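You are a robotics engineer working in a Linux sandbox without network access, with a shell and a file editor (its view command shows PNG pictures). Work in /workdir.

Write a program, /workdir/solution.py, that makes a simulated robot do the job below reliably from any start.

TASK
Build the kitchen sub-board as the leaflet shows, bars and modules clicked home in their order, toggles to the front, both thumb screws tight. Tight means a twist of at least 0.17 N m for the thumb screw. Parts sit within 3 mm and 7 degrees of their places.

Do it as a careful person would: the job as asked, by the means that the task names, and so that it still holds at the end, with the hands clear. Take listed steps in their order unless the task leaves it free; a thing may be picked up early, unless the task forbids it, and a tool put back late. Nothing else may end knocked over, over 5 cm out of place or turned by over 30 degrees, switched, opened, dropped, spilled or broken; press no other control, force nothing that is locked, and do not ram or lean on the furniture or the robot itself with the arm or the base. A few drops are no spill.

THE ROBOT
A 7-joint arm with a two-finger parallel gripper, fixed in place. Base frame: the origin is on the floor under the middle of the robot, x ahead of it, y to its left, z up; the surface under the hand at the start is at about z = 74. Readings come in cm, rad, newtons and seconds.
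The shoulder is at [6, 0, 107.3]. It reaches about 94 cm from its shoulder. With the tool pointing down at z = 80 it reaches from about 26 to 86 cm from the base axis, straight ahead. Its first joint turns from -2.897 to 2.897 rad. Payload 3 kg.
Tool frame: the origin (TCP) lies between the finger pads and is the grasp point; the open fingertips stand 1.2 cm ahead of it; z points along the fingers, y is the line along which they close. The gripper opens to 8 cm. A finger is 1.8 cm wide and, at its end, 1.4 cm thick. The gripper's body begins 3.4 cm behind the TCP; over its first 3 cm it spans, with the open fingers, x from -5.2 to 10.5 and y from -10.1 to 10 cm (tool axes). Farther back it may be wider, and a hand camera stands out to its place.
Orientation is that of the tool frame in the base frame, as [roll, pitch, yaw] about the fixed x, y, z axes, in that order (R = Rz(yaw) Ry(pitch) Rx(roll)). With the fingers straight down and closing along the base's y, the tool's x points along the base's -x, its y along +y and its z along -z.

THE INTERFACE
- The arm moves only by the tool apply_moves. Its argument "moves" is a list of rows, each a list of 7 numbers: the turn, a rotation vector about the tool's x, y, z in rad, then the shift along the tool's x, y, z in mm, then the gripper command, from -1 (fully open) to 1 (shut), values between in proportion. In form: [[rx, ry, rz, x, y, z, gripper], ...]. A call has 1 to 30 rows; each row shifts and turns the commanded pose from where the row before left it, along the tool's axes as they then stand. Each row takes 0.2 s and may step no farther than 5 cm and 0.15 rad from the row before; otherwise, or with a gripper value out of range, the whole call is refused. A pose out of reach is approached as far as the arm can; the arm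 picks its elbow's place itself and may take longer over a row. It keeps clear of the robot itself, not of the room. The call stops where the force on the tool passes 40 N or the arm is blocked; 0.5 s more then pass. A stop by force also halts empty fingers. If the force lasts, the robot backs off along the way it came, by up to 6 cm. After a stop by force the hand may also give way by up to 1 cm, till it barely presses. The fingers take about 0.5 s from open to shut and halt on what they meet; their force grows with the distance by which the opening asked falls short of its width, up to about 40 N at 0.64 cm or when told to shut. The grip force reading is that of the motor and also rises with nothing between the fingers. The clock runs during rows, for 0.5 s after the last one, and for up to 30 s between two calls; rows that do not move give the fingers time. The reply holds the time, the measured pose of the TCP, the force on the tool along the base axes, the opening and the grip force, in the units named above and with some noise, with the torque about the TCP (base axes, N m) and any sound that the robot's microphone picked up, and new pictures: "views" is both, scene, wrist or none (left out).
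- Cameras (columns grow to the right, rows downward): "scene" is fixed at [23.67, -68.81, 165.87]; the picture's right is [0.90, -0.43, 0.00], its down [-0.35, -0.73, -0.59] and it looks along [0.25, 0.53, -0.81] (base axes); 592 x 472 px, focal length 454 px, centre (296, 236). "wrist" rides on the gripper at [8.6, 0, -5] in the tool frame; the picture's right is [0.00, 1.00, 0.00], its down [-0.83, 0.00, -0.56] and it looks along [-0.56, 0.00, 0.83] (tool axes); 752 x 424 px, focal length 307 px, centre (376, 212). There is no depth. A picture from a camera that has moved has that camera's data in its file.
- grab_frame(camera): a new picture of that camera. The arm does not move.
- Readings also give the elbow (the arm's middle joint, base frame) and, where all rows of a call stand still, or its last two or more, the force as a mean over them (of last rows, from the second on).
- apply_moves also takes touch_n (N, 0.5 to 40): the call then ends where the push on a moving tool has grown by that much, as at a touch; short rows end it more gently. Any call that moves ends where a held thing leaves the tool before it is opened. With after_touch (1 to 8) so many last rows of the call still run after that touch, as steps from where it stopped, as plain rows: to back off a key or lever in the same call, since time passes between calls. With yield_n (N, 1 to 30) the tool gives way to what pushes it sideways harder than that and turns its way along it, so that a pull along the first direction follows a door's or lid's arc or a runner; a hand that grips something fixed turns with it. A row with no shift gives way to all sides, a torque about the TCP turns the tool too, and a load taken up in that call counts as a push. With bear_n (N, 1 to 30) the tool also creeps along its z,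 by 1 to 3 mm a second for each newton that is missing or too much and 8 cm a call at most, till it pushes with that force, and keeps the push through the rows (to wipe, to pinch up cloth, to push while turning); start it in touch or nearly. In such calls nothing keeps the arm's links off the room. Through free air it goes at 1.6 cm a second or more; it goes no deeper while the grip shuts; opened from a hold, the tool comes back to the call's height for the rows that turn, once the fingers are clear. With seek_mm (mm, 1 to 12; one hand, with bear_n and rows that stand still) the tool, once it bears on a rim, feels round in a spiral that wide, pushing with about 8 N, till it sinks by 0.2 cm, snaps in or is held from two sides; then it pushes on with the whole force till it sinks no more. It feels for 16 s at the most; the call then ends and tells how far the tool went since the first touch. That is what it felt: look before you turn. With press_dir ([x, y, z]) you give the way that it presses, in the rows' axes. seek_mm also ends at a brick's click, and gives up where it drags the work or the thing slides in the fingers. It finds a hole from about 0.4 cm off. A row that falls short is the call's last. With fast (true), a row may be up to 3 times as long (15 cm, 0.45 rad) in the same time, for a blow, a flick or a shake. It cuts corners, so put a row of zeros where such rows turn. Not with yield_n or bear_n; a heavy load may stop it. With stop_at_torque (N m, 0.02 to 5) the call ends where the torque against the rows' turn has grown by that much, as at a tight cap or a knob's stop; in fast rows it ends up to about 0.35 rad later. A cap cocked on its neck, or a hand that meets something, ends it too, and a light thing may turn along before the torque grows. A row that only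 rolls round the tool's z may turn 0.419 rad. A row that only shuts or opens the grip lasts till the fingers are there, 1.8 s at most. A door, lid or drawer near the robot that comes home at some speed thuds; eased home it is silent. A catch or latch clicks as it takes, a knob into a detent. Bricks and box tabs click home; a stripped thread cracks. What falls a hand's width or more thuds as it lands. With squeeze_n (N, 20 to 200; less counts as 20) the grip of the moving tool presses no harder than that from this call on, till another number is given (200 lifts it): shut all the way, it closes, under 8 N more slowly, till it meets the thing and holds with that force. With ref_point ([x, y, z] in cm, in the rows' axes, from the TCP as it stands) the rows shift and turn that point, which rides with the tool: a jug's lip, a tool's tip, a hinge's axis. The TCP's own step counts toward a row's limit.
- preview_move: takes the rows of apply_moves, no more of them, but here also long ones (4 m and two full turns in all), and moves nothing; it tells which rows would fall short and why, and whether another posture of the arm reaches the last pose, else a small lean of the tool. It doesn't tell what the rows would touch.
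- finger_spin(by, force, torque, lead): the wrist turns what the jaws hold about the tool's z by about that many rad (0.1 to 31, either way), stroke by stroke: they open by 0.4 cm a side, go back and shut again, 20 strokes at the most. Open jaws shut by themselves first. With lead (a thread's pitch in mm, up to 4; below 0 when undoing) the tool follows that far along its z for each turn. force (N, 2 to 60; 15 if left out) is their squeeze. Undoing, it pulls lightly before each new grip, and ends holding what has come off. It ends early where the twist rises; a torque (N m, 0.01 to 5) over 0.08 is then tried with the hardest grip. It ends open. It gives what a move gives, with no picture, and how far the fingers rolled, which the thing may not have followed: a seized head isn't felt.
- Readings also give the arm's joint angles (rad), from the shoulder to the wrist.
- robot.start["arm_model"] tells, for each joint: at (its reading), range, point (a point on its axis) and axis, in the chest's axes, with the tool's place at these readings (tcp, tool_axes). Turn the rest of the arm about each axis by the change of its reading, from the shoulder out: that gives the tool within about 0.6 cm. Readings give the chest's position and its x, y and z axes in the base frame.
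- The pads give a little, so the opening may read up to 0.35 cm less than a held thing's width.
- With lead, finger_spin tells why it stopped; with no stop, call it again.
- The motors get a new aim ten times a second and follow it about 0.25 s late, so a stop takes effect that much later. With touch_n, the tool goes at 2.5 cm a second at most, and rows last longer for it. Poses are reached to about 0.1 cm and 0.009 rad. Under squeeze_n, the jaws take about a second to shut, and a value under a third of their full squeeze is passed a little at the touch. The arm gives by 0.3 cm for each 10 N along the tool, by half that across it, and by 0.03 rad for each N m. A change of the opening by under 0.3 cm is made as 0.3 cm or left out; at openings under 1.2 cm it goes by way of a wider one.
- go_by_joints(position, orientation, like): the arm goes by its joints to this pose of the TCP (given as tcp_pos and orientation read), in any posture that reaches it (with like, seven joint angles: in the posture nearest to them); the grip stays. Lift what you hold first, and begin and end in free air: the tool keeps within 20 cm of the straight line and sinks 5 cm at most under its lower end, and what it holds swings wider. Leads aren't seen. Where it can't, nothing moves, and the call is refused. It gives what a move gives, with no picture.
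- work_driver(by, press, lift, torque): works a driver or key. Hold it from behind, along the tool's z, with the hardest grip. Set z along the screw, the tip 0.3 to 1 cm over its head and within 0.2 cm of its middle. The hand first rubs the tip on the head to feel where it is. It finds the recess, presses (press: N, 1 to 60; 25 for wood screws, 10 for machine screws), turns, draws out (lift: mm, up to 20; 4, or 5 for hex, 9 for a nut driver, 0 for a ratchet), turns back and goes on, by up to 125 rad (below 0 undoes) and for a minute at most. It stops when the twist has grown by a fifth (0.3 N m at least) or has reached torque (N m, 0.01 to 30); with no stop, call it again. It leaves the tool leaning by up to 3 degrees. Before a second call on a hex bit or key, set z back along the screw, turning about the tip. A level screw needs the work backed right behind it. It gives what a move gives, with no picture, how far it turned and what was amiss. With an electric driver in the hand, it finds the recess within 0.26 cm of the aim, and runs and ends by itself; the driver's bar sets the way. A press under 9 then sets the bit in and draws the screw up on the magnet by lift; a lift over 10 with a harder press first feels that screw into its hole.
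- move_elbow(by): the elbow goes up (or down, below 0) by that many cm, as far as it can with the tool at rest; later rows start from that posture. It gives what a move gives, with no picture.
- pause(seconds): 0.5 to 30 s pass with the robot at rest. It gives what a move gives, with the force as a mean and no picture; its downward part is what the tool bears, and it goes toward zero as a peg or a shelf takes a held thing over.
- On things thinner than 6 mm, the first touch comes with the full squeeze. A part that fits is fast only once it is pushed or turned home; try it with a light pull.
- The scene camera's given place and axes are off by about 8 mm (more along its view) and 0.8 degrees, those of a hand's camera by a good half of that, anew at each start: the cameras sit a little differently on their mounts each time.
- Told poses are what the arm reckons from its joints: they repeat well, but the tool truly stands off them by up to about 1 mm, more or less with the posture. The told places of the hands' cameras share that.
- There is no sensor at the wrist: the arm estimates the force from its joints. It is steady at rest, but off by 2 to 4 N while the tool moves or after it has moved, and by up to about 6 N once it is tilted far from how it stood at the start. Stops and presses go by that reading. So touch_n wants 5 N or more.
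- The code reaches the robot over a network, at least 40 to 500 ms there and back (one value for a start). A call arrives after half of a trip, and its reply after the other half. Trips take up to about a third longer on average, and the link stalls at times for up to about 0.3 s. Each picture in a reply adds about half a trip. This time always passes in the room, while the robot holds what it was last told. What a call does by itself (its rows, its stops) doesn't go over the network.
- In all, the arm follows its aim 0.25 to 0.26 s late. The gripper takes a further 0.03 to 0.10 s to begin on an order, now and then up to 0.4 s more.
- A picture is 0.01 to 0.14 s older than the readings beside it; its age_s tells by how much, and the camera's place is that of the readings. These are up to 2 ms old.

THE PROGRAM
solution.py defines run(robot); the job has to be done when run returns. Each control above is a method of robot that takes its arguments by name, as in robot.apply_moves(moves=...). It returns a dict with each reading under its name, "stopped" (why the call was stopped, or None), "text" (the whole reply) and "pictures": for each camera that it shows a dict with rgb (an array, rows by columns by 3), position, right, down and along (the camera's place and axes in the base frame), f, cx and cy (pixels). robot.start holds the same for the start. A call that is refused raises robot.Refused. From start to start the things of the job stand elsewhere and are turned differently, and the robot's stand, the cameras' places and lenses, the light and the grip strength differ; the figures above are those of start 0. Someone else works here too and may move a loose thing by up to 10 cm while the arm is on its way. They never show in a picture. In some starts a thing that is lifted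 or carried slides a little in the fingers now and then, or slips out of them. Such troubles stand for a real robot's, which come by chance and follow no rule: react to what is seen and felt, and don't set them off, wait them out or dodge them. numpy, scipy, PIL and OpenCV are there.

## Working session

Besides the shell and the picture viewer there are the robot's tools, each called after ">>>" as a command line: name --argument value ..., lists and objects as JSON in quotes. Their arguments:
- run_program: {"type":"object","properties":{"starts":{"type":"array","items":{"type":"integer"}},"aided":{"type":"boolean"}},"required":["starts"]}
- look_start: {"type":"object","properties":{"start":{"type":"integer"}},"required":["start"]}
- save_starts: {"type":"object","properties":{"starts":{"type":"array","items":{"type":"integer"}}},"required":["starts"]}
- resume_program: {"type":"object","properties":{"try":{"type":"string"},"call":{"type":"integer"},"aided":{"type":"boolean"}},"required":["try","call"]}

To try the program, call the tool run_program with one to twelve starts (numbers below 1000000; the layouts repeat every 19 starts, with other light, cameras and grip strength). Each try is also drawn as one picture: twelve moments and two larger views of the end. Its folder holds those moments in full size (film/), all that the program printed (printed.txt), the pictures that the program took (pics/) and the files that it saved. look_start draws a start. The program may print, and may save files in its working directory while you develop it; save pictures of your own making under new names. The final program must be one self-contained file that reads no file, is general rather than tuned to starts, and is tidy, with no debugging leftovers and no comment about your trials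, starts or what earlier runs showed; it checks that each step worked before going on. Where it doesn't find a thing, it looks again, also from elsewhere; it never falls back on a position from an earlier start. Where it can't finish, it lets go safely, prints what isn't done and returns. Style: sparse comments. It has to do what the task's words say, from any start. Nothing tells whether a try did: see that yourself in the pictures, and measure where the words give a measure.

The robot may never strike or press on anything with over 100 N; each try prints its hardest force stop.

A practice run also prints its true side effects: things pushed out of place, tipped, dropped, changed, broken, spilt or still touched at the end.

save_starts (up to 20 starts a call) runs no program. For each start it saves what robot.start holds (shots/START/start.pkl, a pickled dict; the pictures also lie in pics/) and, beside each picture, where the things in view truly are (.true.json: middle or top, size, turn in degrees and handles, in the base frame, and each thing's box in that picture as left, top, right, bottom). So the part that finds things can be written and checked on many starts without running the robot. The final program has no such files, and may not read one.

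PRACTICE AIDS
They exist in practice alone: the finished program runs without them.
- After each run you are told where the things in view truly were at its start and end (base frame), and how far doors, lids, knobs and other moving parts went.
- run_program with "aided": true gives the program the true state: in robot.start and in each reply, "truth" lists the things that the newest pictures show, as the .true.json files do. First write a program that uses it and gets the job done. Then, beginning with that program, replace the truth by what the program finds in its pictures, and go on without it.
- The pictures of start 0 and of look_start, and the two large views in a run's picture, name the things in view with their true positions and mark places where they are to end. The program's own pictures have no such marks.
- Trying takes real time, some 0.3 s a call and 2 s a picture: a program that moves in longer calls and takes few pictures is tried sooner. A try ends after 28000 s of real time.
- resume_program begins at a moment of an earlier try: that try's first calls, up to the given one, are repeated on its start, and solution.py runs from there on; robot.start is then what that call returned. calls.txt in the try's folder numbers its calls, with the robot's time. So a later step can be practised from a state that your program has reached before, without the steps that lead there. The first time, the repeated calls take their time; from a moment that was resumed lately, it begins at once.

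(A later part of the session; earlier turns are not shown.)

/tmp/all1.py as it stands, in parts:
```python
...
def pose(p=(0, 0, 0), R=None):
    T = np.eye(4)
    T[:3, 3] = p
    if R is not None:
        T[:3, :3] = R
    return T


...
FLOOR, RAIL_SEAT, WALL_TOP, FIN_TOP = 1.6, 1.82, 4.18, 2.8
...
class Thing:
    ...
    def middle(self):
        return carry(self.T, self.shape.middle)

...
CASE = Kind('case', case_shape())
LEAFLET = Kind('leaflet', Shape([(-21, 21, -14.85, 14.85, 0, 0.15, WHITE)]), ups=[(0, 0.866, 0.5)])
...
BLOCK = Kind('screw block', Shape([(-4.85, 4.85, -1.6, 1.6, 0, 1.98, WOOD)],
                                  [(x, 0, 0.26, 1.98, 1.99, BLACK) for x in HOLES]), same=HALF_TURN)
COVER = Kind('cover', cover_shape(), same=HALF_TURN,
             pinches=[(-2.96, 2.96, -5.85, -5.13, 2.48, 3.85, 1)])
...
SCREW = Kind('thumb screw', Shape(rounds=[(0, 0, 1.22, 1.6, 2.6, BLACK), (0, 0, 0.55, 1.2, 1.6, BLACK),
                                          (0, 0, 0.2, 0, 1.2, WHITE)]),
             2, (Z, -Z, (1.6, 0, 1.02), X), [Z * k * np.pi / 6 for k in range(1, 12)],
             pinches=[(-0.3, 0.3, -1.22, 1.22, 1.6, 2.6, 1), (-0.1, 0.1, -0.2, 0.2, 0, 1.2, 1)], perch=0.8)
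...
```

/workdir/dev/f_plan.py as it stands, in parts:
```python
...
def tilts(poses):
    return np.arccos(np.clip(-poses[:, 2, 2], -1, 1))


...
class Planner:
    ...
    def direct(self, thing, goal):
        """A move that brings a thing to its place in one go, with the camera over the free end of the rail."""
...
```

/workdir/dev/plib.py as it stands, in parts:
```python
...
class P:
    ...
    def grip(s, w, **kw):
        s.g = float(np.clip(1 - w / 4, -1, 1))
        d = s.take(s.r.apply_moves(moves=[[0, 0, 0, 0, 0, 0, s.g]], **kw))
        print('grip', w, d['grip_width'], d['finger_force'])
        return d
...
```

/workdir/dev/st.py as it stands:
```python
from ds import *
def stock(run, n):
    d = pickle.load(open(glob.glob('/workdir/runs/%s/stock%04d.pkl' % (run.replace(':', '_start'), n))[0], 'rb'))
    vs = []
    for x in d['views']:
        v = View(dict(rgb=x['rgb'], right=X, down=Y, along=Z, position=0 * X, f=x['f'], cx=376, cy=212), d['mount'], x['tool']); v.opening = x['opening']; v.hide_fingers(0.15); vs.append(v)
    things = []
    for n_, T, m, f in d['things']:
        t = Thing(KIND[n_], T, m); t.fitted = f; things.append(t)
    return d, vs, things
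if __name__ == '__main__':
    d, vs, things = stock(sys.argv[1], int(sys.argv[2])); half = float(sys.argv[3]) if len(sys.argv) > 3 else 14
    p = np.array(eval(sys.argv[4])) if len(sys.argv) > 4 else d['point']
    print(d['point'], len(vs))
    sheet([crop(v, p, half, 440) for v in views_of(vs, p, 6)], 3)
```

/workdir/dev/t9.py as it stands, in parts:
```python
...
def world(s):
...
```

```bash
cd /workdir/dev; cat d_find.py d_free.py
```

```text
# ---------------------------------------------------------------- finding things

class Plan:
    """The pictures laid onto level planes over a patch of the table."""

    def __init__(self, views, frame, half, cell):
        self.views, self.cell = views, cell
        self.corner = frame @ pose((-half[0], -half[1], 0))
        self.size = int(2 * half[0] / cell), int(2 * half[1] / cell)
        self.maps = {}

    def lay(self, view, image, height):
        plane = inv(view.camera) @ shifted(self.corner, Z * height)
        lens = np.array([[view.f, 0, view.centre[0]], [0, view.f, view.centre[1]], [0, 0, 1]])
        H = lens @ np.c_[plane[:3, :2] * self.cell, plane[:3, 3]]
        laid = cv2.warpPerspective(image, H, self.size, flags=cv2.WARP_INVERSE_MAP | cv2.INTER_LINEAR)
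        ahead = H[2, 0] * np.arange(self.size[0]) + H[2, 1] * np.arange(self.size[1])[:, None] + H[2, 2]
        return laid * np.where(ahead > 2, (30 / np.maximum(ahead, 15)) ** 2, 0).astype(np.float32)

    def share(self, colour, height):
        """How much the views show that colour at each spot, and under None how well they see the spot."""
        key = colour, round(height / self.cell)
        if key not in self.maps:
            total = sum(self.lay(v, v.clear if colour is None else v.clear * v.odds[colour] / 255, key[1] * self.cell)
                        for v in self.views)
            self.maps[key] = total if colour is None else total / (self.share(None, height) + 0.005)
        return self.maps[key]

    def cells(self, points):
        return carry(inv(self.corner), points)[..., :2] / self.cell

    def footprint(self, shape, T):
        mask = np.zeros(self.size[::-1], np.uint8)
        cv2.fillConvexPoly(mask, cv2.convexHull(np.round(self.cells(carry(T, shape.corners))).astype(np.int32)), 1)
        return mask > 0

    def table(self):
        wood = cv2.morphologyEx((self.share(WOOD, 0) > 0.6).astype(np.uint8), cv2.MORPH_OPEN, np.ones((9, 9)))
        return cv2.fillConvexPoly(np.zeros_like(wood), cv2.convexHull(cv2.findNonZero(wood)), 1) > 0

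    def spots(self):
        """A grid of points on the table, each with its distance from the edge."""
        inside = ndimage.distance_transform_edt(np.pad(self.table(), 1))[1:-1, 1:-1] * self.cell
        stride = int(2.5 / self.cell)
        rows, columns = (stride * k for k in np.nonzero(inside[::stride, ::stride]))
        return np.c_[carry(self.corner, np.c_[columns, rows, 0 * rows] * self.cell)[:, :2], inside[rows, columns]]

    def guesses(self, kind, rest, count, taken=False, swing=np.pi):
        """The likeliest poses of a kind that rests so, with scores up to 1."""
        groups, anchor = stencil(kind.shape, rest)
        found = self.share(groups[0][0], anchor[2])
        stride = 2 if kind.shape.radius > 3 else 1
        rows, columns = (stride * k for k in np.nonzero(((found > 0.3) & np.logical_not(taken))[::stride, ::stride]))
        if not len(rows):
            return []
        turns = np.arange(-swing, swing, np.clip(0.5 / kind.shape.radius, 0.07, 0.17))
        scores = np.ones((len(turns), len(rows)), np.float32)
        pad = int(2 * kind.shape.radius / self.cell) + 8
        width = self.size[0] + 2 * pad
        index = (rows + pad) * width + columns + pad
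        padded = {}
        for colour, weight, points in groups:
            total = np.zeros_like(scores)
            for x, y, z in points - (anchor[0], anchor[1], 0):
                key = colour, round(z / self.cell)
                if key not in padded:
                    seen = self.share(None, z) > 0.005
                    value = self.share(colour, z) if colour >= 0 else 1 - self.share(-colour, z)
                    padded[key] = np.pad(np.where(seen, value, 0.4), pad, constant_values=0.4).ravel()
                spot = (x + 1j * y) * np.exp(1j * turns) / self.cell
                step = (np.round(spot.imag) * width + np.round(spot.real)).astype(int)
                total += padded[key][index + step[:, None]]
            scores *= (total / len(points) + 0.02) ** weight
        best, turn = scores.max(0), turns[scores.argmax(0)]
        out = []
        while len(out) < count and best.max() > 0.3:
            k = best.argmax()
            T = self.corner @ flat(columns[k] * self.cell, rows[k] * self.cell, 0, turn[k]) \
                @ pose((-anchor[0], -anchor[1], 0)) @ rest
            out.append((float(best[k]), T))
            best[np.hypot(rows - rows[k], columns - columns[k]) * self.cell < 0.45 * kind.shape.radius + 0.5] = 0
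        return out


def stencil(shape, rest):
    """Spots on a shape's top by colour, rarest first, and spots around it (under minus its main colour)."""
    step = np.clip(shape.radius / 20, 0.12, 0.25) if shape.radius < 20 else 1.2
    line = np.arange(-shape.radius - 2, shape.radius + 2, step)
    spots = np.stack(np.meshgrid(line, line), 2)
    eye = np.array([0, 0, 3000.0])
    rays = np.c_[spots.reshape(-1, 2) / eye[2], -np.ones(len(line) ** 2)]
    depth, colour = shape.cast(carry(inv(rest), eye), rays @ rest[:3, :3])
    height, colour = (eye[2] - depth).reshape(len(line), -1), colour.reshape(len(line), -1)
    gap, nearest = ndimage.distance_transform_edt(colour < 0, return_indices=True)
    points = np.dstack([spots, height[tuple(nearest)]])
    areas = sorted(((colour == c).sum(), c) for c in np.unique(colour) if 0 <= c < OTHER)
    areas = [(area, c) for area, c in areas if area > max(0.3 / step ** 2, 0.005 * areas[-1][0])]
    weights = np.array([area for area, _ in areas]) ** 0.25

    def some(mask):
        return points[mask][np.random.default_rng(0).permutation(mask.sum())[:40]]

    groups = [(c, 0.6 * w / weights.sum(), some(colour == c)) for (_, c), w in zip(areas, weights)]
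    margin = 0.3 + 0.03 * shape.radius
    groups.append((-areas[-1][1], 0.4, some((gap * step > margin) & (gap * step < 2 * margin + step))))
    inner = ndimage.distance_transform_edt(colour == areas[0][1]) - 0.01 * np.linalg.norm(spots, axis=2)
    return groups, points[np.unravel_index(inner.argmax(), inner.shape)]


def views_of(views, point, count):
    """The nearest views that have the point in the clear."""
    good = [v for v in views if sample(v.clear, v.project(point[None]))[0] > 0.5]
    return sorted(good, key=lambda v: np.linalg.norm(v.camera[:3, 3] - point))[:count]


LEVEL, FREE, SNUG = (1, 1, 1e-5, 1e-6, 1e-6, 0.3), (1, 1, 1, 0.3, 0.3, 0.3), (0.15, 0.15, 0.3, 0.02, 0.02, 0.02)


def support_of(misses, weight):
    return float((np.minimum(weight / 0.25, 1) * np.exp(-(misses / 0.9) ** 2)).mean())


def refine(shape, T, views, others=(), reaches=(6, 3, 1.5), spread=LEVEL, frame=None):
    """Fits a pose to the edges in the views; also gives the share of its edges that were met.
    `spread` is how far it may shift and turn in `frame` (by default level, at its middle)."""
    frame, x = pose(carry(T, shape.middle)) if frame is None else frame, np.zeros(6)
    local = inv(frame) @ T

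    def moved(step):
        return frame @ pose(step[:3], rot(step[3:])) @ local

    def misses(step):
        now = moved(step)
        return np.concatenate([m.misses(now) for m in matches])

    for reach in reaches:
        matches = [v.match(shape, moved(x), others, reach) for v in views]
        weight = np.concatenate([m.weight for m in matches] + [[]])
        if len(weight) < 12:
            return T, 0.0
        x = robust_fit(misses, weight, spread, reach / 2.5, x)
    return moved(x), support_of(misses(x), weight)


def pixels_of(view, bodies, most=2500):
    corners = np.vstack([view.project(carry(T, shape.corners)) for shape, T in bodies])
    low = np.maximum(corners.min(0), 0).astype(int)
    high = np.minimum(corners.max(0) + 1, view.clear.shape[::-1]).astype(int)
    stride = max(1, int(np.sqrt(np.prod(np.maximum(high - low, 0)) / most)))
    rows, columns = (k.ravel() for k in np.mgrid[low[1]:max(high[1], low[1]):stride, low[0]:max(high[0], low[0]):stride])
    return np.c_[columns, rows][view.clear[rows, columns] > 0], stride


def agreement(shape, T, views, others=(), unseen=0.0):
    """How well the pixels that the shape should fill have its colours (0 to 1); `unseen` if there are hardly any.
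    Pixels next to another colour count little, since blur mixes them."""
    hits, counts = np.zeros(OTHER + 1), np.zeros(OTHER + 1)
    for view in views:
        uv, stride = pixels_of(view, [(shape, T)])
        _, colour, owner = view.cast([(shape, T)] + list(others), uv)
        painted = np.zeros(np.array(view.clear.shape) + stride, np.uint8)
        painted[uv[:, 1], uv[:, 0]] = colour
        colour, (u, v) = colour[owner == 0], uv[owner == 0].T
        inner = np.all([painted[v + a, u + b] == colour for a, b in stride * np.array([(1, 1), (1, -1), (-1, 1), (-1, -1)])], 0)
        weight = np.where(inner, 1, 0.1 * stride)
        hits += np.bincount(colour, weight * view.odds[colour, v, u] / 255, OTHER + 1)
        counts += np.bincount(colour, weight, OTHER + 1)
    weights = counts[:OTHER] ** 0.4
    if counts.sum() < (150 if unseen else 1):
        return unseen
    return float((weights * hits[:OTHER] / (counts[:OTHER] + 1e-6)).sum() / (weights.sum() + 1e-6))


def preference(first, second, views, others=(), most=12000):
    """Area in cm2 that speaks for the first body against the second where they would look different."""
    total = 0.0
    for view in views:
        uv, stride = pixels_of(view, [first, second], most)
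        (depth, a, _), (_, b, _) = (view.cast([body] + list(others), uv) for body in (first, second))
        differ = (a != b) & np.isfinite(depth)
        u, v = uv[differ].T
        lead = view.odds[a[differ], v, u] / 255 - view.odds[b[differ], v, u] / 255
        total += lead @ (depth[differ] * stride / view.f) ** 2
    return total


PAD_EDGES = [((0.875, 4.25, 0.935), (0.875, 4.7, 0.935)), ((0.875, 4.94, -0.4), (0.875, 4.94, 0.9)),
             ((-0.7, 4.803, -0.6), (0.7, 4.803, -0.6)), ((-0.801, 4.1, -0.6), (-0.801, 4.7, -0.6))]


def align_pads(views, mount):
    """Shifts the hand camera's mount (in place) until the dark pads of the open fingers show where they should."""
    view, grey = views[0], np.median([v.image.mean(2) for v in views], axis=0)
    steps, lines = np.arange(-9, 9.1, 0.25), []
    for ends, side in itertools.product(PAD_EDGES, (-1, 1)):
        points = np.vstack([np.linspace(*ends, 12), (0.5, 4.5, -0.2)]) * (1, side, 1)
        uv = view.project(points, CAMERA @ mount)
        normal = unit(uv[-2] - uv[0])[::-1] * (1, -1)
        normal *= np.sign(normal @ (uv[0] - uv[-1]))
        profile = sample(grey, uv[:-1, None] + steps[:, None] * normal).mean(0)
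        rise = profile[4:] - profile[:-4]
        peak = np.maximum(rise - rise.max() / 2, 0) * (np.abs(np.arange(len(rise)) - rise.argmax()) < 8)
        lines.append((points[5], uv[5] + normal * (peak @ steps[2:-2]) / (peak.sum() + 1e-9), normal))
    points, found, normals = map(np.array, zip(*lines))

    def misses(step):
        return ((view.project(points, CAMERA @ shifted(mount, step)) - found) * normals).sum(1)

    step = None
    for scale in (4, 1):
        step = robust_fit(misses, np.full(len(points), 20), (0.1,) * 3, scale, step)
    note('pads', 10 * step, misses(step))  # dev
    mount[:] = shifted(mount, step)


def calibrate(case, views, mount, reaches, play=0.7):
    """Fits the case's pose and the hand camera's mount (in place) together; `play` bounds the shift at the fingers."""
    first, x = mount.copy(), np.zeros(12)

    def unpack(step):
        return (shifted(turned(case, step[3:6], case[:3, 3]), step[:3]),
                inv(CAMERA) @ pose(step[6:9], rot(step[9:])) @ CAMERA @ first)

    def misses(step):
        T, fix = unpack(step)
        return np.concatenate([m.misses(T, m.view.told @ fix) for m in matches])

    for reach in reaches:
        matches = [v.match(CASE.shape, unpack(x)[0], (), reach) for v in views]
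        weight = np.concatenate([m.weight for m in matches])
        x = robust_fit(misses, weight, (1, 1, 0.1, 0.001, 0.001, 0.05) + (play,) * 3 + (0.02,) * 3, reach / 2.5, x)
        mount[:] = unpack(x)[1]
    return unpack(x)[0], support_of(misses(x), weight)


def find_leaflet(case, views):
    """Finds the leaflet by its picture of the row that is to be built, then by its outline."""
    plan = Plan(views, case @ pose((0, 28, 0)), (55, 20), 0.15)
    best = None, 0.0
    for _, guess in plan.guesses(LEGEND, shifted(LEGEND.resting(LEGEND.ups[0]), 3.75 * Z), 3, swing=0.7):
        guess = refine(LEGEND.shape, guess, views, reaches=(3, 2))[0] @ pose((-15.11, 10.56, 0))
        found = refine(LEAFLET.shape, guess, views, (), (20, 14, 9, 5, 2.5), (1, 1, 0.1, 0.003, 0.003, 0.1))
        best = max(best, found, key=lambda fit: fit[1])
    return best


def appraise(kind, T, views, others, spread=LEVEL):
    """Fits a guess; gives its merit (0 to 1, less if few views show it) and pose."""
    near = views_of(views, carry(T, kind.shape.middle), 5 if spread is LEVEL else 6)
    reach = (7 if spread is FREE else 4) * (1 if kind.shape.radius < 8 else 2)
    T, support = refine(kind.shape, T, near, others, (reach, max(4, 0.6 * reach), 2.5, 1.5), spread)
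    return (min(1, len(near) / 2.5) * support * agreement(kind.shape, T, near, others) if support > 0.2 else 0.0), T


def polish(kind, fit, views, others):
    """Tries nearby poses, in case the fit has caught on the wrong edges."""
    for _ in range(3):
        merit, T = fit
        middle = carry(T, kind.shape.middle)
        level = [axis * (1, 1, 0) for axis in T[:3, :3].T if abs(axis[2]) < 0.75]
        starts = [shifted(T, axis * by) for axis in level for by in (-1.2, -0.5, 0.5, 1.2)]
        if kind.shape.radius < 3:
            starts += [turned(T, Z * by, middle) for by in np.arange(1, 10) * np.pi / 5]
        fit = max([fit] + [appraise(kind, start, views, others) for start in starts], key=lambda f: f[0])
        if fit[0] < merit + 0.03:
            break
    return fit


def facing(kind, T, views, others):
    """Of the poses that differ only in their marks the likelier, and the area in cm2 that speaks for it."""
    other = T @ kind.alike
    near = views_of(views, carry(T, kind.shape.middle), 12)
    vote = preference((kind.shape, T), (kind.shape, other), near, others)
    return (T, vote) if vote > 0 else (other, -vote)


def overlaps(shape, T, others):
    inner = carry(T, shape.middle + 0.7 * ((shape.lo + shape.hi)[:shape.solids] / 2 - shape.middle))
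    return any((np.abs(carry(inv(S), inner) - s.middle) < (s.high - s.low) / 2).all(1).any()
               for s, S in others if s is not BLOCK.shape)


def search(kind, plan, others, count, taken=False):
    """The best poses for that many things of a kind, with their merits."""
    for shape, T in others:
        if shape is not BLOCK.shape:
            taken = taken | plan.footprint(shape, T)
    fits = [appraise(kind, T, plan.views, others) for k, rest in enumerate(kind.rests())
            for _, T in plan.guesses(kind, rest, count + (1 if k > 2 else 4 if kind.shape.radius > 2.5 else 8), taken)]
    found = []
    for fit in sorted(fits, key=lambda f: -f[0]):
        around = list(others) + [(kind.shape, T) for _, T in found]
        if len(found) < count and fit[0] > 0.08 and not overlaps(kind.shape, fit[1], around):
            fit = polish(kind, fit, plan.views, around) if fit[0] < 0.6 else fit
            if fit[0] > 0.28 and not overlaps(kind.shape, fit[1], around):
                found.append(fit)
    return found


def block_under(screws, views, others):
    """The wooden block, from the screws that stand in it."""
    best = None, 0.3
    for T in screws:
        for turn in np.arange(0, 2 * np.pi, 0.15):
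            guess = flat(*T[:2, 3], TABLE, turn) @ pose((HOLES[0], 0, 0))
            near = views_of(views, guess[:3, 3], 5)
            best = max(best, refine(BLOCK.shape, guess, near, others, (3, 1.5)), key=lambda fit: fit[1])
    return best


# ---------------------------------------------------------------- finding what has fallen anyhow

def sphere(count):
    k = np.arange(count) + 0.5
    z = 1 - 2 * k / count
    return np.c_[np.sqrt(1 - z * z) * np.cos(2.39996 * k), np.sqrt(1 - z * z) * np.sin(2.39996 * k), z]


BEARINGS = sphere(80)[:40].astype(np.float32)
PALE = (WOOD, WHITE, METAL)


def novelty(view, scene):
    """For each pixel: the depth and colour that the known things give it, and of the edges that they do not explain
    the nearest one's distance, its strength and the normal of its plane through the camera."""
    rows, columns = view.clear.shape
    pixels = np.mgrid[:rows:2, :columns:2][::-1].reshape(2, -1).T + 0.5
    depth, colour, owner = (k.reshape(rows // 2, -1).repeat(2, 0).repeat(2, 1) for k in view.cast(scene, pixels))
    depth = ndimage.maximum_filter(np.minimum(depth, 300), 3).astype(np.float32)
    known = view.clear < 1
    for k, (shape, T) in enumerate(scene):
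        points = carry(T, shape.edges(carry(inv(T), view.camera[:3, 3]))[0])
        uv = view.project(points)
        u, v = np.round(uv[sample(depth, uv, -1) > np.abs(carry(inv(view.camera), points)[:, 2]) - 0.2]).astype(int).T
        known[np.clip(v, 0, rows - 1), np.clip(u, 0, columns - 1)] = True
        known |= (owner == k) & (shape is LEAFLET.shape)
    light = cv2.blur(view.image.mean(2), (9, 9)) + 0.1
    slopes = np.array([cv2.Sobel(view.image, -1, *d) for d in ((1, 0), (0, 1))]) / 4.6 / light[..., None]
    slope = np.take_along_axis(slopes, (slopes ** 2).sum(0).argmax(2)[None, ..., None], 3)[..., 0]
    edges = cv2.Canny(*(1000 * slope).astype(np.int16), 35, 55, L2gradient=True) > 0
    edges &= ~ndimage.binary_dilation(known, np.ones((5, 5)))
    distance, (v, u) = ndimage.distance_transform_edt(~edges, return_indices=True)
    gu, gv = slope[:, v, u]
    normal = np.dstack([gu, gv, -(gu * (u - view.centre[0]) + gv * (v - view.centre[1])) / view.f])
    normal /= np.linalg.norm(normal, axis=2, keepdims=True) + 1e-9
    return depth, colour, distance, np.minimum(np.hypot(gu, gv) / 0.1, 1), normal @ view.camera[:3, :3].T


class Volume:
    """The evidence for a shape at the points of a grid. There is a channel for edges along each bearing,
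    one for each of the shape's colours and a last one for any of them."""

    def __init__(self, shape, views, scene, point, half):
        self.shape, self.cell = shape, float(np.clip(shape.radius / 16, 0.25, 0.7))
        self.colours = [c for c in np.unique(shape.colour) if c < OTHER]
        self.margin = int(shape.radius / self.cell) + 2
        self.corner = np.array([point[0] - half, point[1] - half, TABLE])
        size = (int(2 * half / self.cell),) * 2 + (int(17 / self.cell),)
        points = np.float32(self.corner) + self.cell * np.indices(size, np.float32).reshape(3, -1).T
        seen, shares = np.zeros(len(points), np.float32), np.zeros((len(self.colours), len(points)), np.float32)
        strengths, normals = [], []
        for view in views:
            depth, colour, distance, strength, normal = novelty(view, scene)
            local = carry(inv(view.camera).astype(np.float32), points)
            uv, ahead = view.pixels(local), local[:, 2]
            ids = np.flatnonzero((sample(view.clear, uv) > 0.99) & (ahead > 4) & (sample(depth, uv) > ahead - 0.2))
            u, v = np.round(uv[ids]).astype(int).T
            seen[ids] += 1
            for share, c in zip(shares, self.colours):
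                share[ids] += (view.odds[c] * ((c in PALE) | ~ndimage.binary_dilation(colour == c, iterations=2)))[v, u] / 255
            strengths.append(np.zeros(len(points), np.float16)), normals.append(np.zeros((len(points), 3), np.float16))
            strengths[-1][ids] = strength[v, u] * (distance[v, u] < 0.5 + 0.55 * self.cell * view.f / ahead[ids])
            normals[-1][ids] = normal[v, u]
        seen = np.maximum(seen, 3)
        ids = np.flatnonzero((np.array(strengths) > 0).sum(0) > 1)
        strengths, normals = ([k[ids].astype(np.float32) for k in maps] for maps in (strengths, normals))
        channels = np.zeros((len(BEARINGS) + len(shares) + 1, len(points)), np.uint8)
        for channel, bearing in zip(channels, BEARINGS):
            edges = sum(s * np.exp(-(n @ bearing / 0.25) ** 2) for s, n in zip(strengths, normals))
            channel[ids] = 255 * np.clip((edges - 1) / (0.7 * seen[ids] - 1), 0, 1)
        channels[len(BEARINGS):-1] = 255 * np.minimum(shares / seen / 0.7, 1)
        channels[-1] = 255 * np.minimum(shares.sum(0) / seen, 1) ** 3
        channels = channels.reshape((-1,) + size)
        self.places = self.likely_places(channels)
        for channel in channels[:-1]:
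            channel[:] = ndimage.maximum_filter(channel, 3 if shape.radius < 2.5 else 4)
        self.channels = np.pad(channels, [(0, 0)] + [(self.margin, self.margin)] * 3)

    def likely_places(self, channels):
        """The grid points around which there is most to explain."""
        clues = [channels[:len(BEARINGS)].max(0)]
        clues += [channels[len(BEARINGS) + k] for k, c in enumerate(self.colours) if c not in PALE]
        mass = 0
        for clue in clues:
            blurred = ndimage.gaussian_filter((clue[::2, ::2, ::2] / 255) ** 2, 0.28 * self.shape.radius / self.cell, mode='constant')
            mass = mass + blurred / (blurred.max() + 1e-9)
        mass = mass ** 1.3 / (ndimage.maximum_filter(mass, self.margin) + 1e-9)
        return 2 * np.array(np.unravel_index(np.argsort(-mass, axis=None)[:6000], mass.shape)).T

    def probes(self, up):
        """Points of the shape that show from above when that side is up: on edges, with directions, then in colours."""
        shape, pick = self.shape, np.random.default_rng(0)
        sides = np.array([(0.5, 0, 0.87), (-0.5, 0, 0.87), (0, 0.5, 0.87), (0, -0.5, 0.87)]) @ upright(up)
        points, along = shape.edges(shape.middle + 99 * up)
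        shows = sum(shape.cast(eye, points - eye)[0] > 0.999 for eye in shape.middle + 60 * sides)
        edges = np.resize(pick.permutation(np.flatnonzero(shows >= min(2, shows.max()))), 44)
        inner = pick.uniform(shape.low, shape.high, (1500, 3))
        eye = shape.middle + 99 * up
        depth, colour = shape.cast(eye, inner - eye)
        spots, channels = [points[edges]], []
        for k, c in enumerate(self.colours):
            if c not in PALE and (colour == c).sum() > 5:
                ids = np.resize(np.flatnonzero(colour == c), 6)
                spots.append(eye + depth[ids, None] * (inner[ids] - eye)), channels.extend([len(BEARINGS) + k] * 6)
        spots.append(np.resize(inner[shape.colour_at(inner) >= 0], (28 - len(channels), 3)))
        return np.vstack(spots) - shape.middle, along[edges], channels + [len(self.channels) - 1] * (28 - len(channels))

    def guesses(self, kind, count):
        shape, strides = self.shape, np.array(self.channels.strides)
        step = float(np.clip(1.25 / shape.radius, 0.1, 0.35))
        ups = np.vstack([sphere(int(4 * np.pi / step ** 2)), np.eye(3), -np.eye(3)])
        values, found = self.channels.ravel(), []
        for up in ups[ups[:, 2] > {COVER: 0.8, BLOCK: 0.99}.get(kind, -2)]:
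            points, along, channels = self.probes(up)
            places = self.places[self.places[:, 2] * self.cell > (shape.middle @ up - shape.lowest(pose(R=upright(up)))) - 0.6]
            index = (places + self.margin) @ strides[1:]
            for turn in np.arange(0, 2 * np.pi, step) if len(places) else ():
                R = rot(Z * turn) @ upright(up)
                offsets = np.round(points @ R.T / self.cell).astype(int) @ strides[1:]
                offsets += strides[0] * np.r_[np.abs(along @ R.T @ BEARINGS.T).argmax(1), channels]
                some = np.argsort(values[offsets[::4, None] + index].sum(0, np.uint16), kind='stable')[-300:]
                scores = values[offsets[:, None] + index[some]].mean(0)
                middle = self.corner + self.cell * places[some[scores.argmax()]]
                found.append((scores.max(), pose(middle - R @ shape.middle, R)))
        chosen = []
        for score, T in sorted(found, key=lambda f: -f[0])[:1500]:
            if len(chosen) < count and not any(near(kind, T, other, 0.25 * shape.radius, 1.6 * step) for other in chosen):
                chosen.append(T)
        return chosen


def near(kind, T, other, distance, angle):
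    return (np.linalg.norm(carry(T - other, kind.shape.middle)) < distance
            and min(angle_between(T @ S, other) for S in kind.same) < angle)


def search_anyhow(kind, views, others, point, half=20, starts=()):
    """The best pose for a thing that may lie on or lean against others, with its merit."""
    def fit(T):
        merit, T = appraise(kind, T, views, others, FREE)
        if merit > 0.1:
            merit *= (sunk(kind.shape, T, others) < 0.1) * min(1, exposure((kind.shape, T), views, others) / 0.25)
        return merit, T

    guesses = Volume(kind.shape, views, others, point, half).guesses(kind, 40)
    fits = sorted(map(fit, guesses + list(starts)), key=lambda f: -f[0])
    for _, T in fits[:3]:
        middle = carry(T, kind.shape.middle)
        fits += [fit(T)] + [fit(shifted(T, axis * by)) for axis in T[:3, :3].T for by in (-0.7, 0.7)]
        fits += [fit(turned(T, axis * np.pi, middle)) for axis in T[:3, :3].T]
    fits.sort(key=lambda f: -f[0])
    note('anyhow', kind.name, np.array([f[0] for f in fits[:1] + [f for f in fits if not near(kind, f[1], fits[0][1], 0.3, 0.15)][:3]]), [k for k, T in enumerate(guesses) if near(kind, T, fits[0][1], 1.2, 0.4)])  # dev
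    merit, T = max(fits, key=lambda f: f[0] * (1 + 0.2 * any(near(kind, f[1], S, 0.4, 0.2) for S in starts)),
                   default=(0.0, None))
    if kind is SCREW and merit > 0:
        # Its head fits either way up; the stem tells which is right.
        other = fit(turned(T, np.pi * T[:3, 0], carry(T, (0, 0, 2.1))))[1]
        T = other if preference((kind.shape, other), (kind.shape, T), views, others) > 0 else T
    return merit, T


def exposure(body, views, others):
    """The share of a body that the other things leave in view."""
    shown = total = 0
    for view in views:
        uv = pixels_of(view, [body], 300)[0]
        total += (view.cast([body], uv)[2] == 0).sum()
        shown += (view.cast([body] + list(others), uv)[2] == 0).sum()
    return shown / max(total, 1)


def sunk(shape, T, others):
    """The share of a shape that would be inside the table or other things."""
    points = np.random.default_rng(0).uniform(shape.low, shape.high, (600, 3))
    points = carry(T, points[shape.colour_at(points) >= 0])
    inside = points[:, 2] < TABLE - 0.15
    for other, S in others:
        if np.linalg.norm(carry(S, other.middle) - points[0]) < other.radius + 2 * shape.radius:
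            inside |= other.colour_at(carry(inv(S), points)) > WOOD
    return inside.mean()
```

```bash
cd /workdir/dev; sed -n 270,350p f_plan.py; cat t9.py; cat t27.py
```

```text
        best = np.argsort(cost)[:min(40, np.isfinite(cost).sum())]
        return points[best], cost[best]

    def resting_place(self, move, hold):
        """Where to set a thing down, as nearly upright as the hold allows and handy for the next grip."""
        thing, grip = move.thing, inv(hold)
        points, spot_costs = self.free_spots(thing, move.shun)
        if not len(points):
            return None
        frames = np.array([flat(*point, turn) for point in points for turn in np.arange(16) * np.pi / 8])
        blocks, costs = self.obstacles(thing), self.rest_costs(thing.kind, grip[None], move.width)[:, 0]
        rests = [] if move.rough else [rests_of(thing.kind)[k] for k in np.argsort(costs)[:np.isfinite(costs).sum()]]

        def hand_cost(poses, width):
            room = self.gaps(poses, width + 1.2, width, blocks).min(1)
            return np.where(room > 0.2, 3 * (0.8 - room) + self.reach_cost(poses), np.inf)

        for rest in rests + [Rest(thing.kind.resting(move.source[2, :3]))]:
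            goals = frames @ shifted(rest.T, Z * (max(0, SKIM - table_room(rest.T @ grip, move.width)[0]) - TABLE))
            poses = goals @ grip
            outward = poses[:, :2, 3] - self.model.shoulder[:2]
            outward /= np.linalg.norm(outward, axis=1)[:, None]
            cost = np.repeat(spot_costs, 16) + hand_cost(poses, move.width)
            cost += ((0.3 * poses[:, :2, 0] - 0.5 * poses[:, :2, 2]) * outward).sum(1)
            fair = np.argsort(cost)[:min(200, np.isfinite(cost).sum())]
            if len(fair):
                onward = np.minimum([hand_cost(frames[fair] @ T, w) for T, w in rest.onward] or [0 * fair], 6)
                return goals[fair[(cost[fair] + onward.min(0) + 0.3 * onward.mean(0)).argmin()]]
        return None

    def any_grip(self, thing, blocked=False, rough=False):
        def price(grips, width):
            return 0 if rough else np.minimum(self.rest_costs(thing.kind, grips, width).min(0), 40)

        return None if rough and thing.kind is COVER else self.best(thing, price, blocked=blocked, rough=rough)

    def aside(self, thing):
        """A move that takes a thing to set it down elsewhere, or first whatever is in the way of that."""
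        shun = None
        for _ in range(4):
            move = self.any_grip(thing) or self.any_grip(thing, True) or self.any_grip(thing, True, True)
            if not move:
                break
            if not move.blockers:
                move.shun = shun
                return move if self.resting_place(move, inv(move.grip)) is not None else None
            shun, thing = thing.middle, move.blockers[0]
        return None

    def touches(self, thing):
        """Tool poses that set the shut fingertips on top of a thing, and their costs."""
        cell = max(0.3, thing.shape.radius / 14)
        steps = np.arange(-thing.shape.radius - 1, thing.shape.radius + 1, cell)
        spots = np.stack(np.meshgrid(steps, steps), 2)
        eye = thing.middle + 3000 * Z
        rays = np.c_[spots.reshape(-1, 2) / 3000, -np.ones(len(steps) ** 2)]
        top = eye[2] - thing.shape.cast(carry(inv(thing.T), eye), rays @ thing.T[:3, :3])[0].reshape(len(steps), -1)
        highest = ndimage.maximum_filter(top, 2 * int(1.2 / cell) + 1)
        level = ndimage.maximum_filter(top, 3) > highest - 0.25
        outward = unit((thing.middle - self.model.shoulder) * (1, 1, 0))
        poses, costs = [], []
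        for (i, j), turn, lean in itertools.product(np.argwhere(level), np.arange(12) * np.pi / 6, (0, 0.3)):
            R = rot(np.cross(outward, Z) * lean) @ rot(Z * turn) @ DOWN
            poses.append(pose(np.r_[thing.middle[:2] + spots[i, j], highest[i, j] + 0.8 * lean] - 1.2 * R[:, 2], R))
            costs.append(np.linalg.norm(spots[i, j]) / thing.shape.radius + lean + (top[i, j] < highest[i, j] - 0.25))
        poses = np.array(poses)
        costs = costs + self.repeat_cost(poses)
        costs[hand_blocks(0).gaps(poses - 0.2 * LIFT, self.obstacles(thing), 0.2).min(1) < 0.1] = np.inf
        return poses[np.isfinite(costs)], costs[np.isfinite(costs)]

    def drag(self, thing):
        """A tool pose on a thing that cannot be gripped, and the shift that slides it to a better place."""
        blocks, own, start, middle = self.obstacles(thing), Blocks([thing.body]), thing.T, thing.middle
        poses, costs = self.touches(thing)
        costs = costs + self.reach_cost(poses) if len(poses) else costs
        tight, least, best = min(own.gaps(pose(0.25 * Z), blocks, 0.1).min(), 0), np.inf, None
        for length, turn in itertools.product((1.5, 3, 5) if len(poses) else (), np.arange(12) * np.pi / 6):
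            by = rot(Z * turn) @ X * length
            room = own.gaps([pose(by * k + 0.25 * Z) for k in np.linspace(0.2, 1, 5)], blocks, 3).min(1)
            edge = self.spots[np.linalg.norm(self.spots[:, :2] - (middle + by)[:2], axis=1).argmin(), 2]
            cost = costs + 0.3 * length + max(0, 6 - edge) + 0.5 * np.abs(np.cross(poses[:, :3, 3] - middle, unit(by))[:, 2])
from ds import *
import time
def world(s):
    f = 'cal/W%d.pkl' % s
    if not os.path.exists(f):
        d = survey(s); pl = Plan(d['views'], d['case'] @ pose((-5, 3, 0)), (70, 36), 0.2)
        pickle.dump(({k: v for k, v in d['start'].items() if k != 'pictures'}, d['case'], pl.spots()), open(f, 'wb'))
    start, case, spots = pickle.load(open(f, 'rb'))
    things = [Thing(CASE, case), Thing(LEAFLET, pickle.load(open('cal/L%d.pkl' % s, 'rb')))] + [Thing(KIND[n], P) for n, P in pickle.load(open('cal/F%d.pkl' % s, 'rb'))]
    P = Planner(Kinematics(start), things); P.spots = spots
    return P, case
def upname(T): u = T[2, :3]; return ('-' if u.sum() < 0 else '') + 'xyz'[np.abs(u).argmax()] + ('' if np.abs(u).max() > 0.95 else '~')
if __name__ == '__main__':
  for s in map(int, sys.argv[1:]):
    P, case = world(s); t = time.time(); out = []
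    for kind, place in ((x.kind, x.place) for x in leaflet_steps()):
        thing = min((x for x in P.things if x.kind is kind and not x.fitted), key=lambda x: np.linalg.norm(x.middle - P.model.shoulder)); txt = []
        for k in range(5):
            m = P.direct(thing, case @ place) or P.aside(thing)
            if not m:
                t0 = time.time(); dr = P.drag(thing); txt.append('DRAG %s %.0fs' % (dr and (dr[0][:3, 3] - thing.middle, dr[1]), time.time() - t0))
                if dr: thing.T = shifted(thing.T, dr[1]); continue
            if m: m.goal = case @ place if m.final else P.resting_place(m, inv(m.grip))
            if m is None: txt.append('NONE'); break
            if not m.final or kind in (SCREW, COVER) and tilts(np.array([m.goal @ m.grip]))[0] > 0.1: txt.append('%s%s>%s %.1f%s %.0f/%.0f' % ('' if m.thing is thing else '[%s]' % m.thing.kind.name[:4], upname(m.source), 'F' if m.final else upname(m.goal), m.width, ('' if m.opening - m.width > 1 else '!') + 'R' * m.rough, *np.degrees(tilts(np.array([m.source, m.goal]) @ m.grip))) + ' q%s' % np.round(P.model.postures(np.array([m.source, m.goal]) @ m.grip)[0][:, 4:6].ravel(), 1))
            m.thing.T = m.goal
            if not m.final: P.used[m.thing.kind].append(m.thing.middle)
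            if m.final: break
        if s < 0: print(kind.name, m and (place @ m.grip)[:3, 3] - place[:3, 3], m and (place @ m.grip)[:3, 0], m and m.width)
        thing.T = case @ place; thing.fitted = True
        if txt: out.append(kind.name[:2] + kind.name[-3:] + ': ' + ', '.join(txt))
    print(s, ' | '.join(out), '%.0fs' % (time.time() - t), flush=True)
from t9 import *
from st import stock
for k in LOOSE: print(k.name, [(upname(r.T), r.steps, len(r.onward)) for r in rests_of(k)])
P, case = world(10); d, vs, things = stock('031:67', 890); P.things[:] = [t for t in things if t.kind is not COVER]
m, T = search_anyhow(COVER, vs, [t.body for t in P.things], d['point']); th = Thing(COVER, T); P.things.append(th); t = time.time()
m = P.direct(th, things[0].T @ pose((0, 0, WALL_TOP))); print(m and (m.width, m.opening, m.grip[:3, 3], np.degrees(tilts(np.array([m.source @ m.grip])))), time.time() - t)
P, case = world(7); d, vs, things = stock('031:64', 458); P.things[:] = [t for t in things if t.fitted or t.kind not in (C20,)]
th = Thing(C20, flat(34.42, 76.04, TABLE, np.radians(112))); P.things.append(th); goal = things[0].T @ leaflet_steps()[13].place
for k in range(4):
    m = P.direct(th, goal) or P.aside(th); print(m.final, th.middle)
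    if m.final: break
    th.T = P.resting_place(m, inv(m.grip)); P.used[C20].append(th.middle)
```

```bash
cd /workdir/dev; cp -r /workdir/dev /tmp/dev_backup_1450 2>/dev/null; grep -nE '^.{121,}$' [a-z]_*.py | grep -v '# dev$' | cut -c1-175
```

```text
a_geom.py:149:            outline = [(*(centre + r * np.array([np.cos(a), np.sin(a)])), z) for z in np.arange(lo[2] + 0.1, hi[2], step)
b_parts.py:107:    shape = Shape([(-3.99, 3.99, -0.69, 0.69, 0, 1.79, colour), brass + (YELLOW,)], marks=[brass[:4] + (2.36, 2.37, METAL)])
b_parts.py:147:FITS = {GROMMET: Fit(2.54, 1.0, 0, 15, 0.1, False, (0, 0, 2.47)), COVER: Fit(1.85, 0.6, 0, 8, 0.6, False, (0, 3.6, 2.48)),
b_parts.py:151:        **dict.fromkeys((MAIN, SAFETY, C32, C20, C16, C10, BLANK), Fit(0.98, 0.35, 0.4, 28, 0.1, True, (0.3, 0.9, 6.6)))}
c_view.py:141:        self.view, self.ids, self.points, self.found, self.normal, self.weight = view, ids, points, found, normal, weight
d_find.py:152:    rows, columns = (k.ravel() for k in np.mgrid[low[1]:max(high[1], low[1]):stride, low[0]:max(high[0], low[0]):stride])
d_find.py:166:        inner = np.all([painted[v + a, u + b] == colour for a, b in stride * np.array([(1, 1), (1, -1), (-1, 1), (-1, -1)])], 0)
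d_free.py:62:                share[ids] += (view.odds[c] * ((c in PALE) | ~ndimage.binary_dilation(colour == c, iterations=2)))[v, u] / 255
d_free.py:87:            blurred = ndimage.gaussian_filter((clue[::2, ::2, ::2] / 255) ** 2, 0.28 * self.shape.radius / self.cell, mode='constant')
d_free.py:117:            places = self.places[self.places[:, 2] * self.cell > (shape.middle @ up - shape.lowest(pose(R=upright(up)))) - 0.6]
d_free.py:129:            if len(chosen) < count and not any(near(kind, T, other, 0.25 * shape.radius, 1.6 * step) for other in chosen):
e_arm.py:41:                         (np.abs(np.einsum('nab,na->nb', R, t)) - b - np.einsum('nab,na->nb', spread, a)).max(1, initial=-99))
e_arm.py:181:            self.aim = min((between(a, b, share) for a, b in zip([first] + poses, poses) for share in np.linspace(0, 1, 9)),
f_plan.py:350:            cost = costs + 0.3 * length + max(0, 6 - edge) + 0.5 * np.abs(np.cross(poses[:, :3, 3] - middle, unit(by))[:, 2])
g_job.py:10:CLOSE_VIEWS = [(0, -1, 90, 60, 22), (-3, -3, 170, 55, 24), (0, -3, 90, 85, 26), (3, -3, 10, 55, 24), (0, -2, 90, 42, 30)]
g_job.py:99:        """A list of the picture of a point from that side, taken from farther off if need be; empty if there is no room."""
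g_job.py:211:        self.look_for(self.whole_plan(views) if point is None else Plan(views, pose((*point[:2], TABLE)), (26, 26), 0.2))
h_work.py:309:            self.things.append(Thing(GROMMET, shifted(turned(thing.T, np.pi * thing.T[:3, 1], thing.middle), Z * high), 0.3))
```

```bash
cd /workdir/dev; export OMP_NUM_THREADS=1 OPENBLAS_NUM_THREADS=1; time python t9.py 12 7; ls /workdir/runs | tail -30; df -h /workdir | tail -1
```

```text
12 nebar: y>x 2.4 30/60 q[0.4 1.2 0.7 1.6], x>z 1.4 60/30 q[-0.3  2.  -1.1  0.3] | suier: x>x 2.5 15/15 q[0.1 0.8 0.4 0.2], x>z 1.8 45/45 q[0.5 1.6 1.1 0.8] | sudge: x>x 3.6 0/0 q[0.  0.4 0.  0.6], x>z 4.5 30/60 q[ 0.4  1.1 -1.   1.4] | 32ker: z>z 1.7 30/30 q[-0.3  0.4 -0.   1.5] | 16ker: z>z 1.7 15/15 q[-0.1  0.8 -0.   1.1] | 16ker: z>z 1.7 30/30 q[-0.5  0.7  0.9  0.4] | blule: z>z 1.7 15/15 q[-0.2  0.8 -0.   1.2] | cover: DRAG (array([-3.6 , -0.02,  1.94]), array([-3.,  0.,  0.])) 18s | threw: x~>x~ 2.4R 17/17 q[-0.6  0.2  0.5  0.3], x~>F 2.4 28/30 q[0.1 1.4 0.9 0.7] 44s
7 nebar: -y>x 2.4 30/60 q[ 0.9  0.6 -1.   1.2], x>z 1.4 60/30 q[0.  1.8 1.1 0.5] | suier: x>z 1.8 45/45 q[-1.8  0.7  1.   0.9] | sudge: x>x 3.6 0/0 q[0.  0.2 0.  0.8], -x>z 4.5 30/60 q[-0.8  0.6 -1.   1.2] | blule: x>z 4.5 30/60 q[-0.7 -0.  -1.1  1.2] 6s
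026_start33
026_start35
026_start36
026_start37
026_start46
027_start39
027_start40
027_start42
027_start43
027_start44
028_start45
028_start47
028_start48
028_start50
028_start53
029_start54
029_start55
029_start56
029_start57
029_start58
030_start59
030_start60
030_start61
030_start62
030_start63
031_start64
031_start65
031_start66
031_start67
031_start68
/dev/vda        252G   15G   68G  18% /
real	0m50.589s
user	0m49.929s
sys	0m0.644s
```

```bash
cd /workdir; grep -E '==|TROUBLE' runs/028_start50/log.txt | cut -c1-170 | tail -22; grep -E '==|TROUBLE' runs/025_start31/log.txt | cut -c1-170 | tail -6
```

```text
569 == 32 A breaker aside [ 0.   -0.45  6.36] 1.74 [29.95] [31.98 81.39 77.71] t=1315
589 == 32 A breaker final [0.51 0.   5.78] 4.48 [0.] [12.79 64.56 77.69] t=1354
598 TROUBLE it slipped out of the fingers [13.06 64.24 93.7 ] t=1371
609 == 32 A breaker aside [-1.01  0.    6.06] 4.48 [30.] [15.19 60.97 74.87] t=1398
626 == 32 A breaker final [0.51 0.   5.78] 4.48 [0.] [12.79 64.56 77.69] t=1435
652 == 20 A breaker final [0.51 0.   5.78] 4.48 [0.07] [32.05 42.41 77.71] t=1477
676 == 16 A breaker aside [ 0.  -0.9  5.8] 1.74 [14.95] [36.35 78.6  77.71] t=1517
698 == 16 A breaker final [0.51 0.   5.78] 4.48 [0.] [12.79 64.56 77.69] t=1558
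722 == 20 A breaker final [0.51 0.   5.78] 4.48 [0.07] [36.07 71.87 77.71] t=1599
749 == 16 A breaker aside [ 0.   -1.79  4.11] 1.74 [29.94] [21.75 83.49 77.73] t=1642
769 == 16 A breaker final [0.51 0.   5.78] 4.48 [0.] [12.79 64.56 77.69] t=1687
793 == 10 A breaker final [0.51 0.   5.78] 4.48 [0.07] [40.23 66.18 77.7 ] t=1728
809 TROUBLE something is in the way [54.81 42.12 89.94] t=1754
838 == 10 A breaker aside [-1.01  0.    6.06] 4.48 [30.] [12.92 63.43 74.87] t=1825
855 == 10 A breaker final [0.51 0.   5.78] 4.48 [0.] [12.79 64.56 77.69] t=1861
882 == blank module aside [ 0.   -0.45  4.11] 1.74 [14.95] [25.57 80.78 77.33] t=1910
901 == blank module final [0.51 0.   5.78] 4.48 [0.] [14.49 69.65 77.3 ] t=1953
937 == drag cover [84.55 38.87 75.88] [80.95 38.85 77.83] [-3.  0.  0.]
958 == cover final [-0.55 -5.49  3.96] 0.72 [0.] [81.99 38.86 75.93] t=2096
978 == thumb screw final [0.24 0.   3.08] 2.44 [0.07] [29.87 58.38 76.14] t=2135
1007 == thumb screw rough [1.19 0.96 2.18] 2.40 [0.] [25.48 58.81 74.9 ] t=2359
1035 == thumb screw final [1.08 0.   2.94] 2.44 [55.] [15.92 64.12 75.22] t=2426
1536 == thumb screw final [0.24 0.   3.08] 2.44 [0.02] [29.6  57.81 76.11] t=3359
1565 == thumb screw rough [ 1.03 -0.58  2.41] 2.10 [34.38] [23.83 60.61 74.84] t=3571
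1576 TROUBLE it slipped out of the fingers [22.56 60.83 78.73] t=3595
1588 == thumb screw rough [ 0.37 -0.37  1.31] 2.70 [0.] [23.22 60.45 75.22] t=3627
1616 == thumb screw aside [0.72 0.   2.1 ] 2.44 [0.] [17.87 59.58 75.22] t=3691
1648 == thumb screw final [1.08 0.   2.94] 2.44 [55.] [18.09 59.56 75.22] t=3768
```

```bash
cd /workdir/dev; export OMP_NUM_THREADS=1 OPENBLAS_NUM_THREADS=1; cat > t28.py <<'E'
from t9 import *
for s in range(19):
    P, case = world(s)
    th = [t for t in P.things if t.kind is COVER][0]
    out = []
    for only in (False, True):
        keep_ = list(P.things)
        if only: P.things[:] = [t for t in P.things if t.kind in (CASE, LEAFLET, COVER, BLOCK, SCREW)]
        m = P.direct(th, case @ pose((0, 0, WALL_TOP)))
        out.append(m and (m.opening, np.round(m.grip[:3, 3], 1), np.round(np.degrees(tilts(np.array([m.source @ m.grip]))))))
        P.things[:] = keep_
    print(s, th.middle.round(1), round(np.linalg.norm(th.middle[:2] - P.model.shoulder[:2]), 1), out, flush=True)
E
python t28.py
```

```text
0 [ 57.9 -42.5  75.9] 67.1 [(1.9199999999999997, array([-0. , -5.5,  4. ]), array([0.])), (1.9199999999999997, array([-0. , -5.5,  4. ]), array([0.]))]
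1 [76.4 17.  76. ] 72.5 [(1.9199999999999997, array([-0. , -5.5,  4. ]), array([0.])), (1.9199999999999997, array([-0. , -5.5,  4. ]), array([0.]))]
2 [82.5 28.  75.9] 81.4 [(1.9199999999999997, array([ 0.6, -5.5,  4. ]), array([0.])), (1.9199999999999997, array([ 0.6, -5.5,  4. ]), array([0.]))]
3 [79.1 20.  75.8] 75.7 [(1.9199999999999997, array([-0. , -5.5,  4. ]), array([0.])), (1.9199999999999997, array([-0. , -5.5,  4. ]), array([0.]))]
4 [79.7 16.6 75.9] 75.5 [(1.9199999999999997, array([-0. , -5.5,  4. ]), array([0.])), (1.9199999999999997, array([-0. , -5.5,  4. ]), array([0.]))]
5 [72.  24.2 75.9] 70.3 [(1.9199999999999997, array([-0. , -5.5,  4. ]), array([0.])), (1.9199999999999997, array([-0. , -5.5,  4. ]), array([0.]))]
6 [75.4 22.7 75.9] 73.1 [(1.9199999999999997, array([-0. , -5.5,  4. ]), array([0.])), (1.9199999999999997, array([-0. , -5.5,  4. ]), array([0.]))]
7 [72.5 11.2 75.9] 67.5 [(1.9199999999999997, array([-0. , -5.5,  4. ]), array([0.])), (1.9199999999999997, array([-0. , -5.5,  4. ]), array([0.]))]
8 [76.5 14.7 76. ] 72.0 [(1.9199999999999997, array([-0. , -5.5,  4. ]), array([0.])), (1.9199999999999997, array([-0. , -5.5,  4. ]), array([0.]))]
9 [82.3 27.9 76. ] 81.3 [(1.9199999999999997, array([-0. , -5.5,  4. ]), array([0.])), (1.9199999999999997, array([-0. , -5.5,  4. ]), array([0.]))]
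10 [66.4 25.2 75.9] 65.5 [(1.9199999999999997, array([-0. , -5.5,  4. ]), array([0.])), (1.9199999999999997, array([-0. , -5.5,  4. ]), array([0.]))]
11 [79.6 31.  75.9] 79.9 [(1.9199999999999997, array([-1.1, -5.5,  4. ]), array([0.])), (1.9199999999999997, array([-1.1, -5.5,  4. ]), array([0.]))]
12 [84.6 38.7 76.1] 87.6 [None, None]
13 [ 71.  -28.6  76. ] 71.0 [(1.9199999999999997, array([-0. , -5.5,  4. ]), array([0.])), (1.9199999999999997, array([-0. , -5.5,  4. ]), array([0.]))]
14 [ 65.1 -35.5  76. ] 69.0 [(1.9199999999999997, array([-0. , -5.5,  4. ]), array([0.])), (1.9199999999999997, array([-0. , -5.5,  4. ]), array([0.]))]
15 [76.9 16.3 76. ] 72.8 [(1.9199999999999997, array([-0. , -5.5,  4. ]), array([0.])), (1.9199999999999997, array([-0. , -5.5,  4. ]), array([0.]))]
16 [83.8 24.7 75.9] 81.6 [(1.9199999999999997, array([ 1.1, -5.5,  4. ]), array([0.])), (1.9199999999999997, array([ 1.1, -5.5,  4. ]), array([0.]))]
17 [76.1 16.3 75.9] 72.0 [(1.9199999999999997, array([-0. , -5.5,  4. ]), array([0.])), (1.9199999999999997, array([-0. , -5.5,  4. ]), array([0.]))]
18 [73.   7.4 76. ] 67.4 [(1.9199999999999997, array([-0. , -5.5,  4. ]), array([0.])), (1.9199999999999997, array([-0. , -5.5,  4. ]), array([0.]))]
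```

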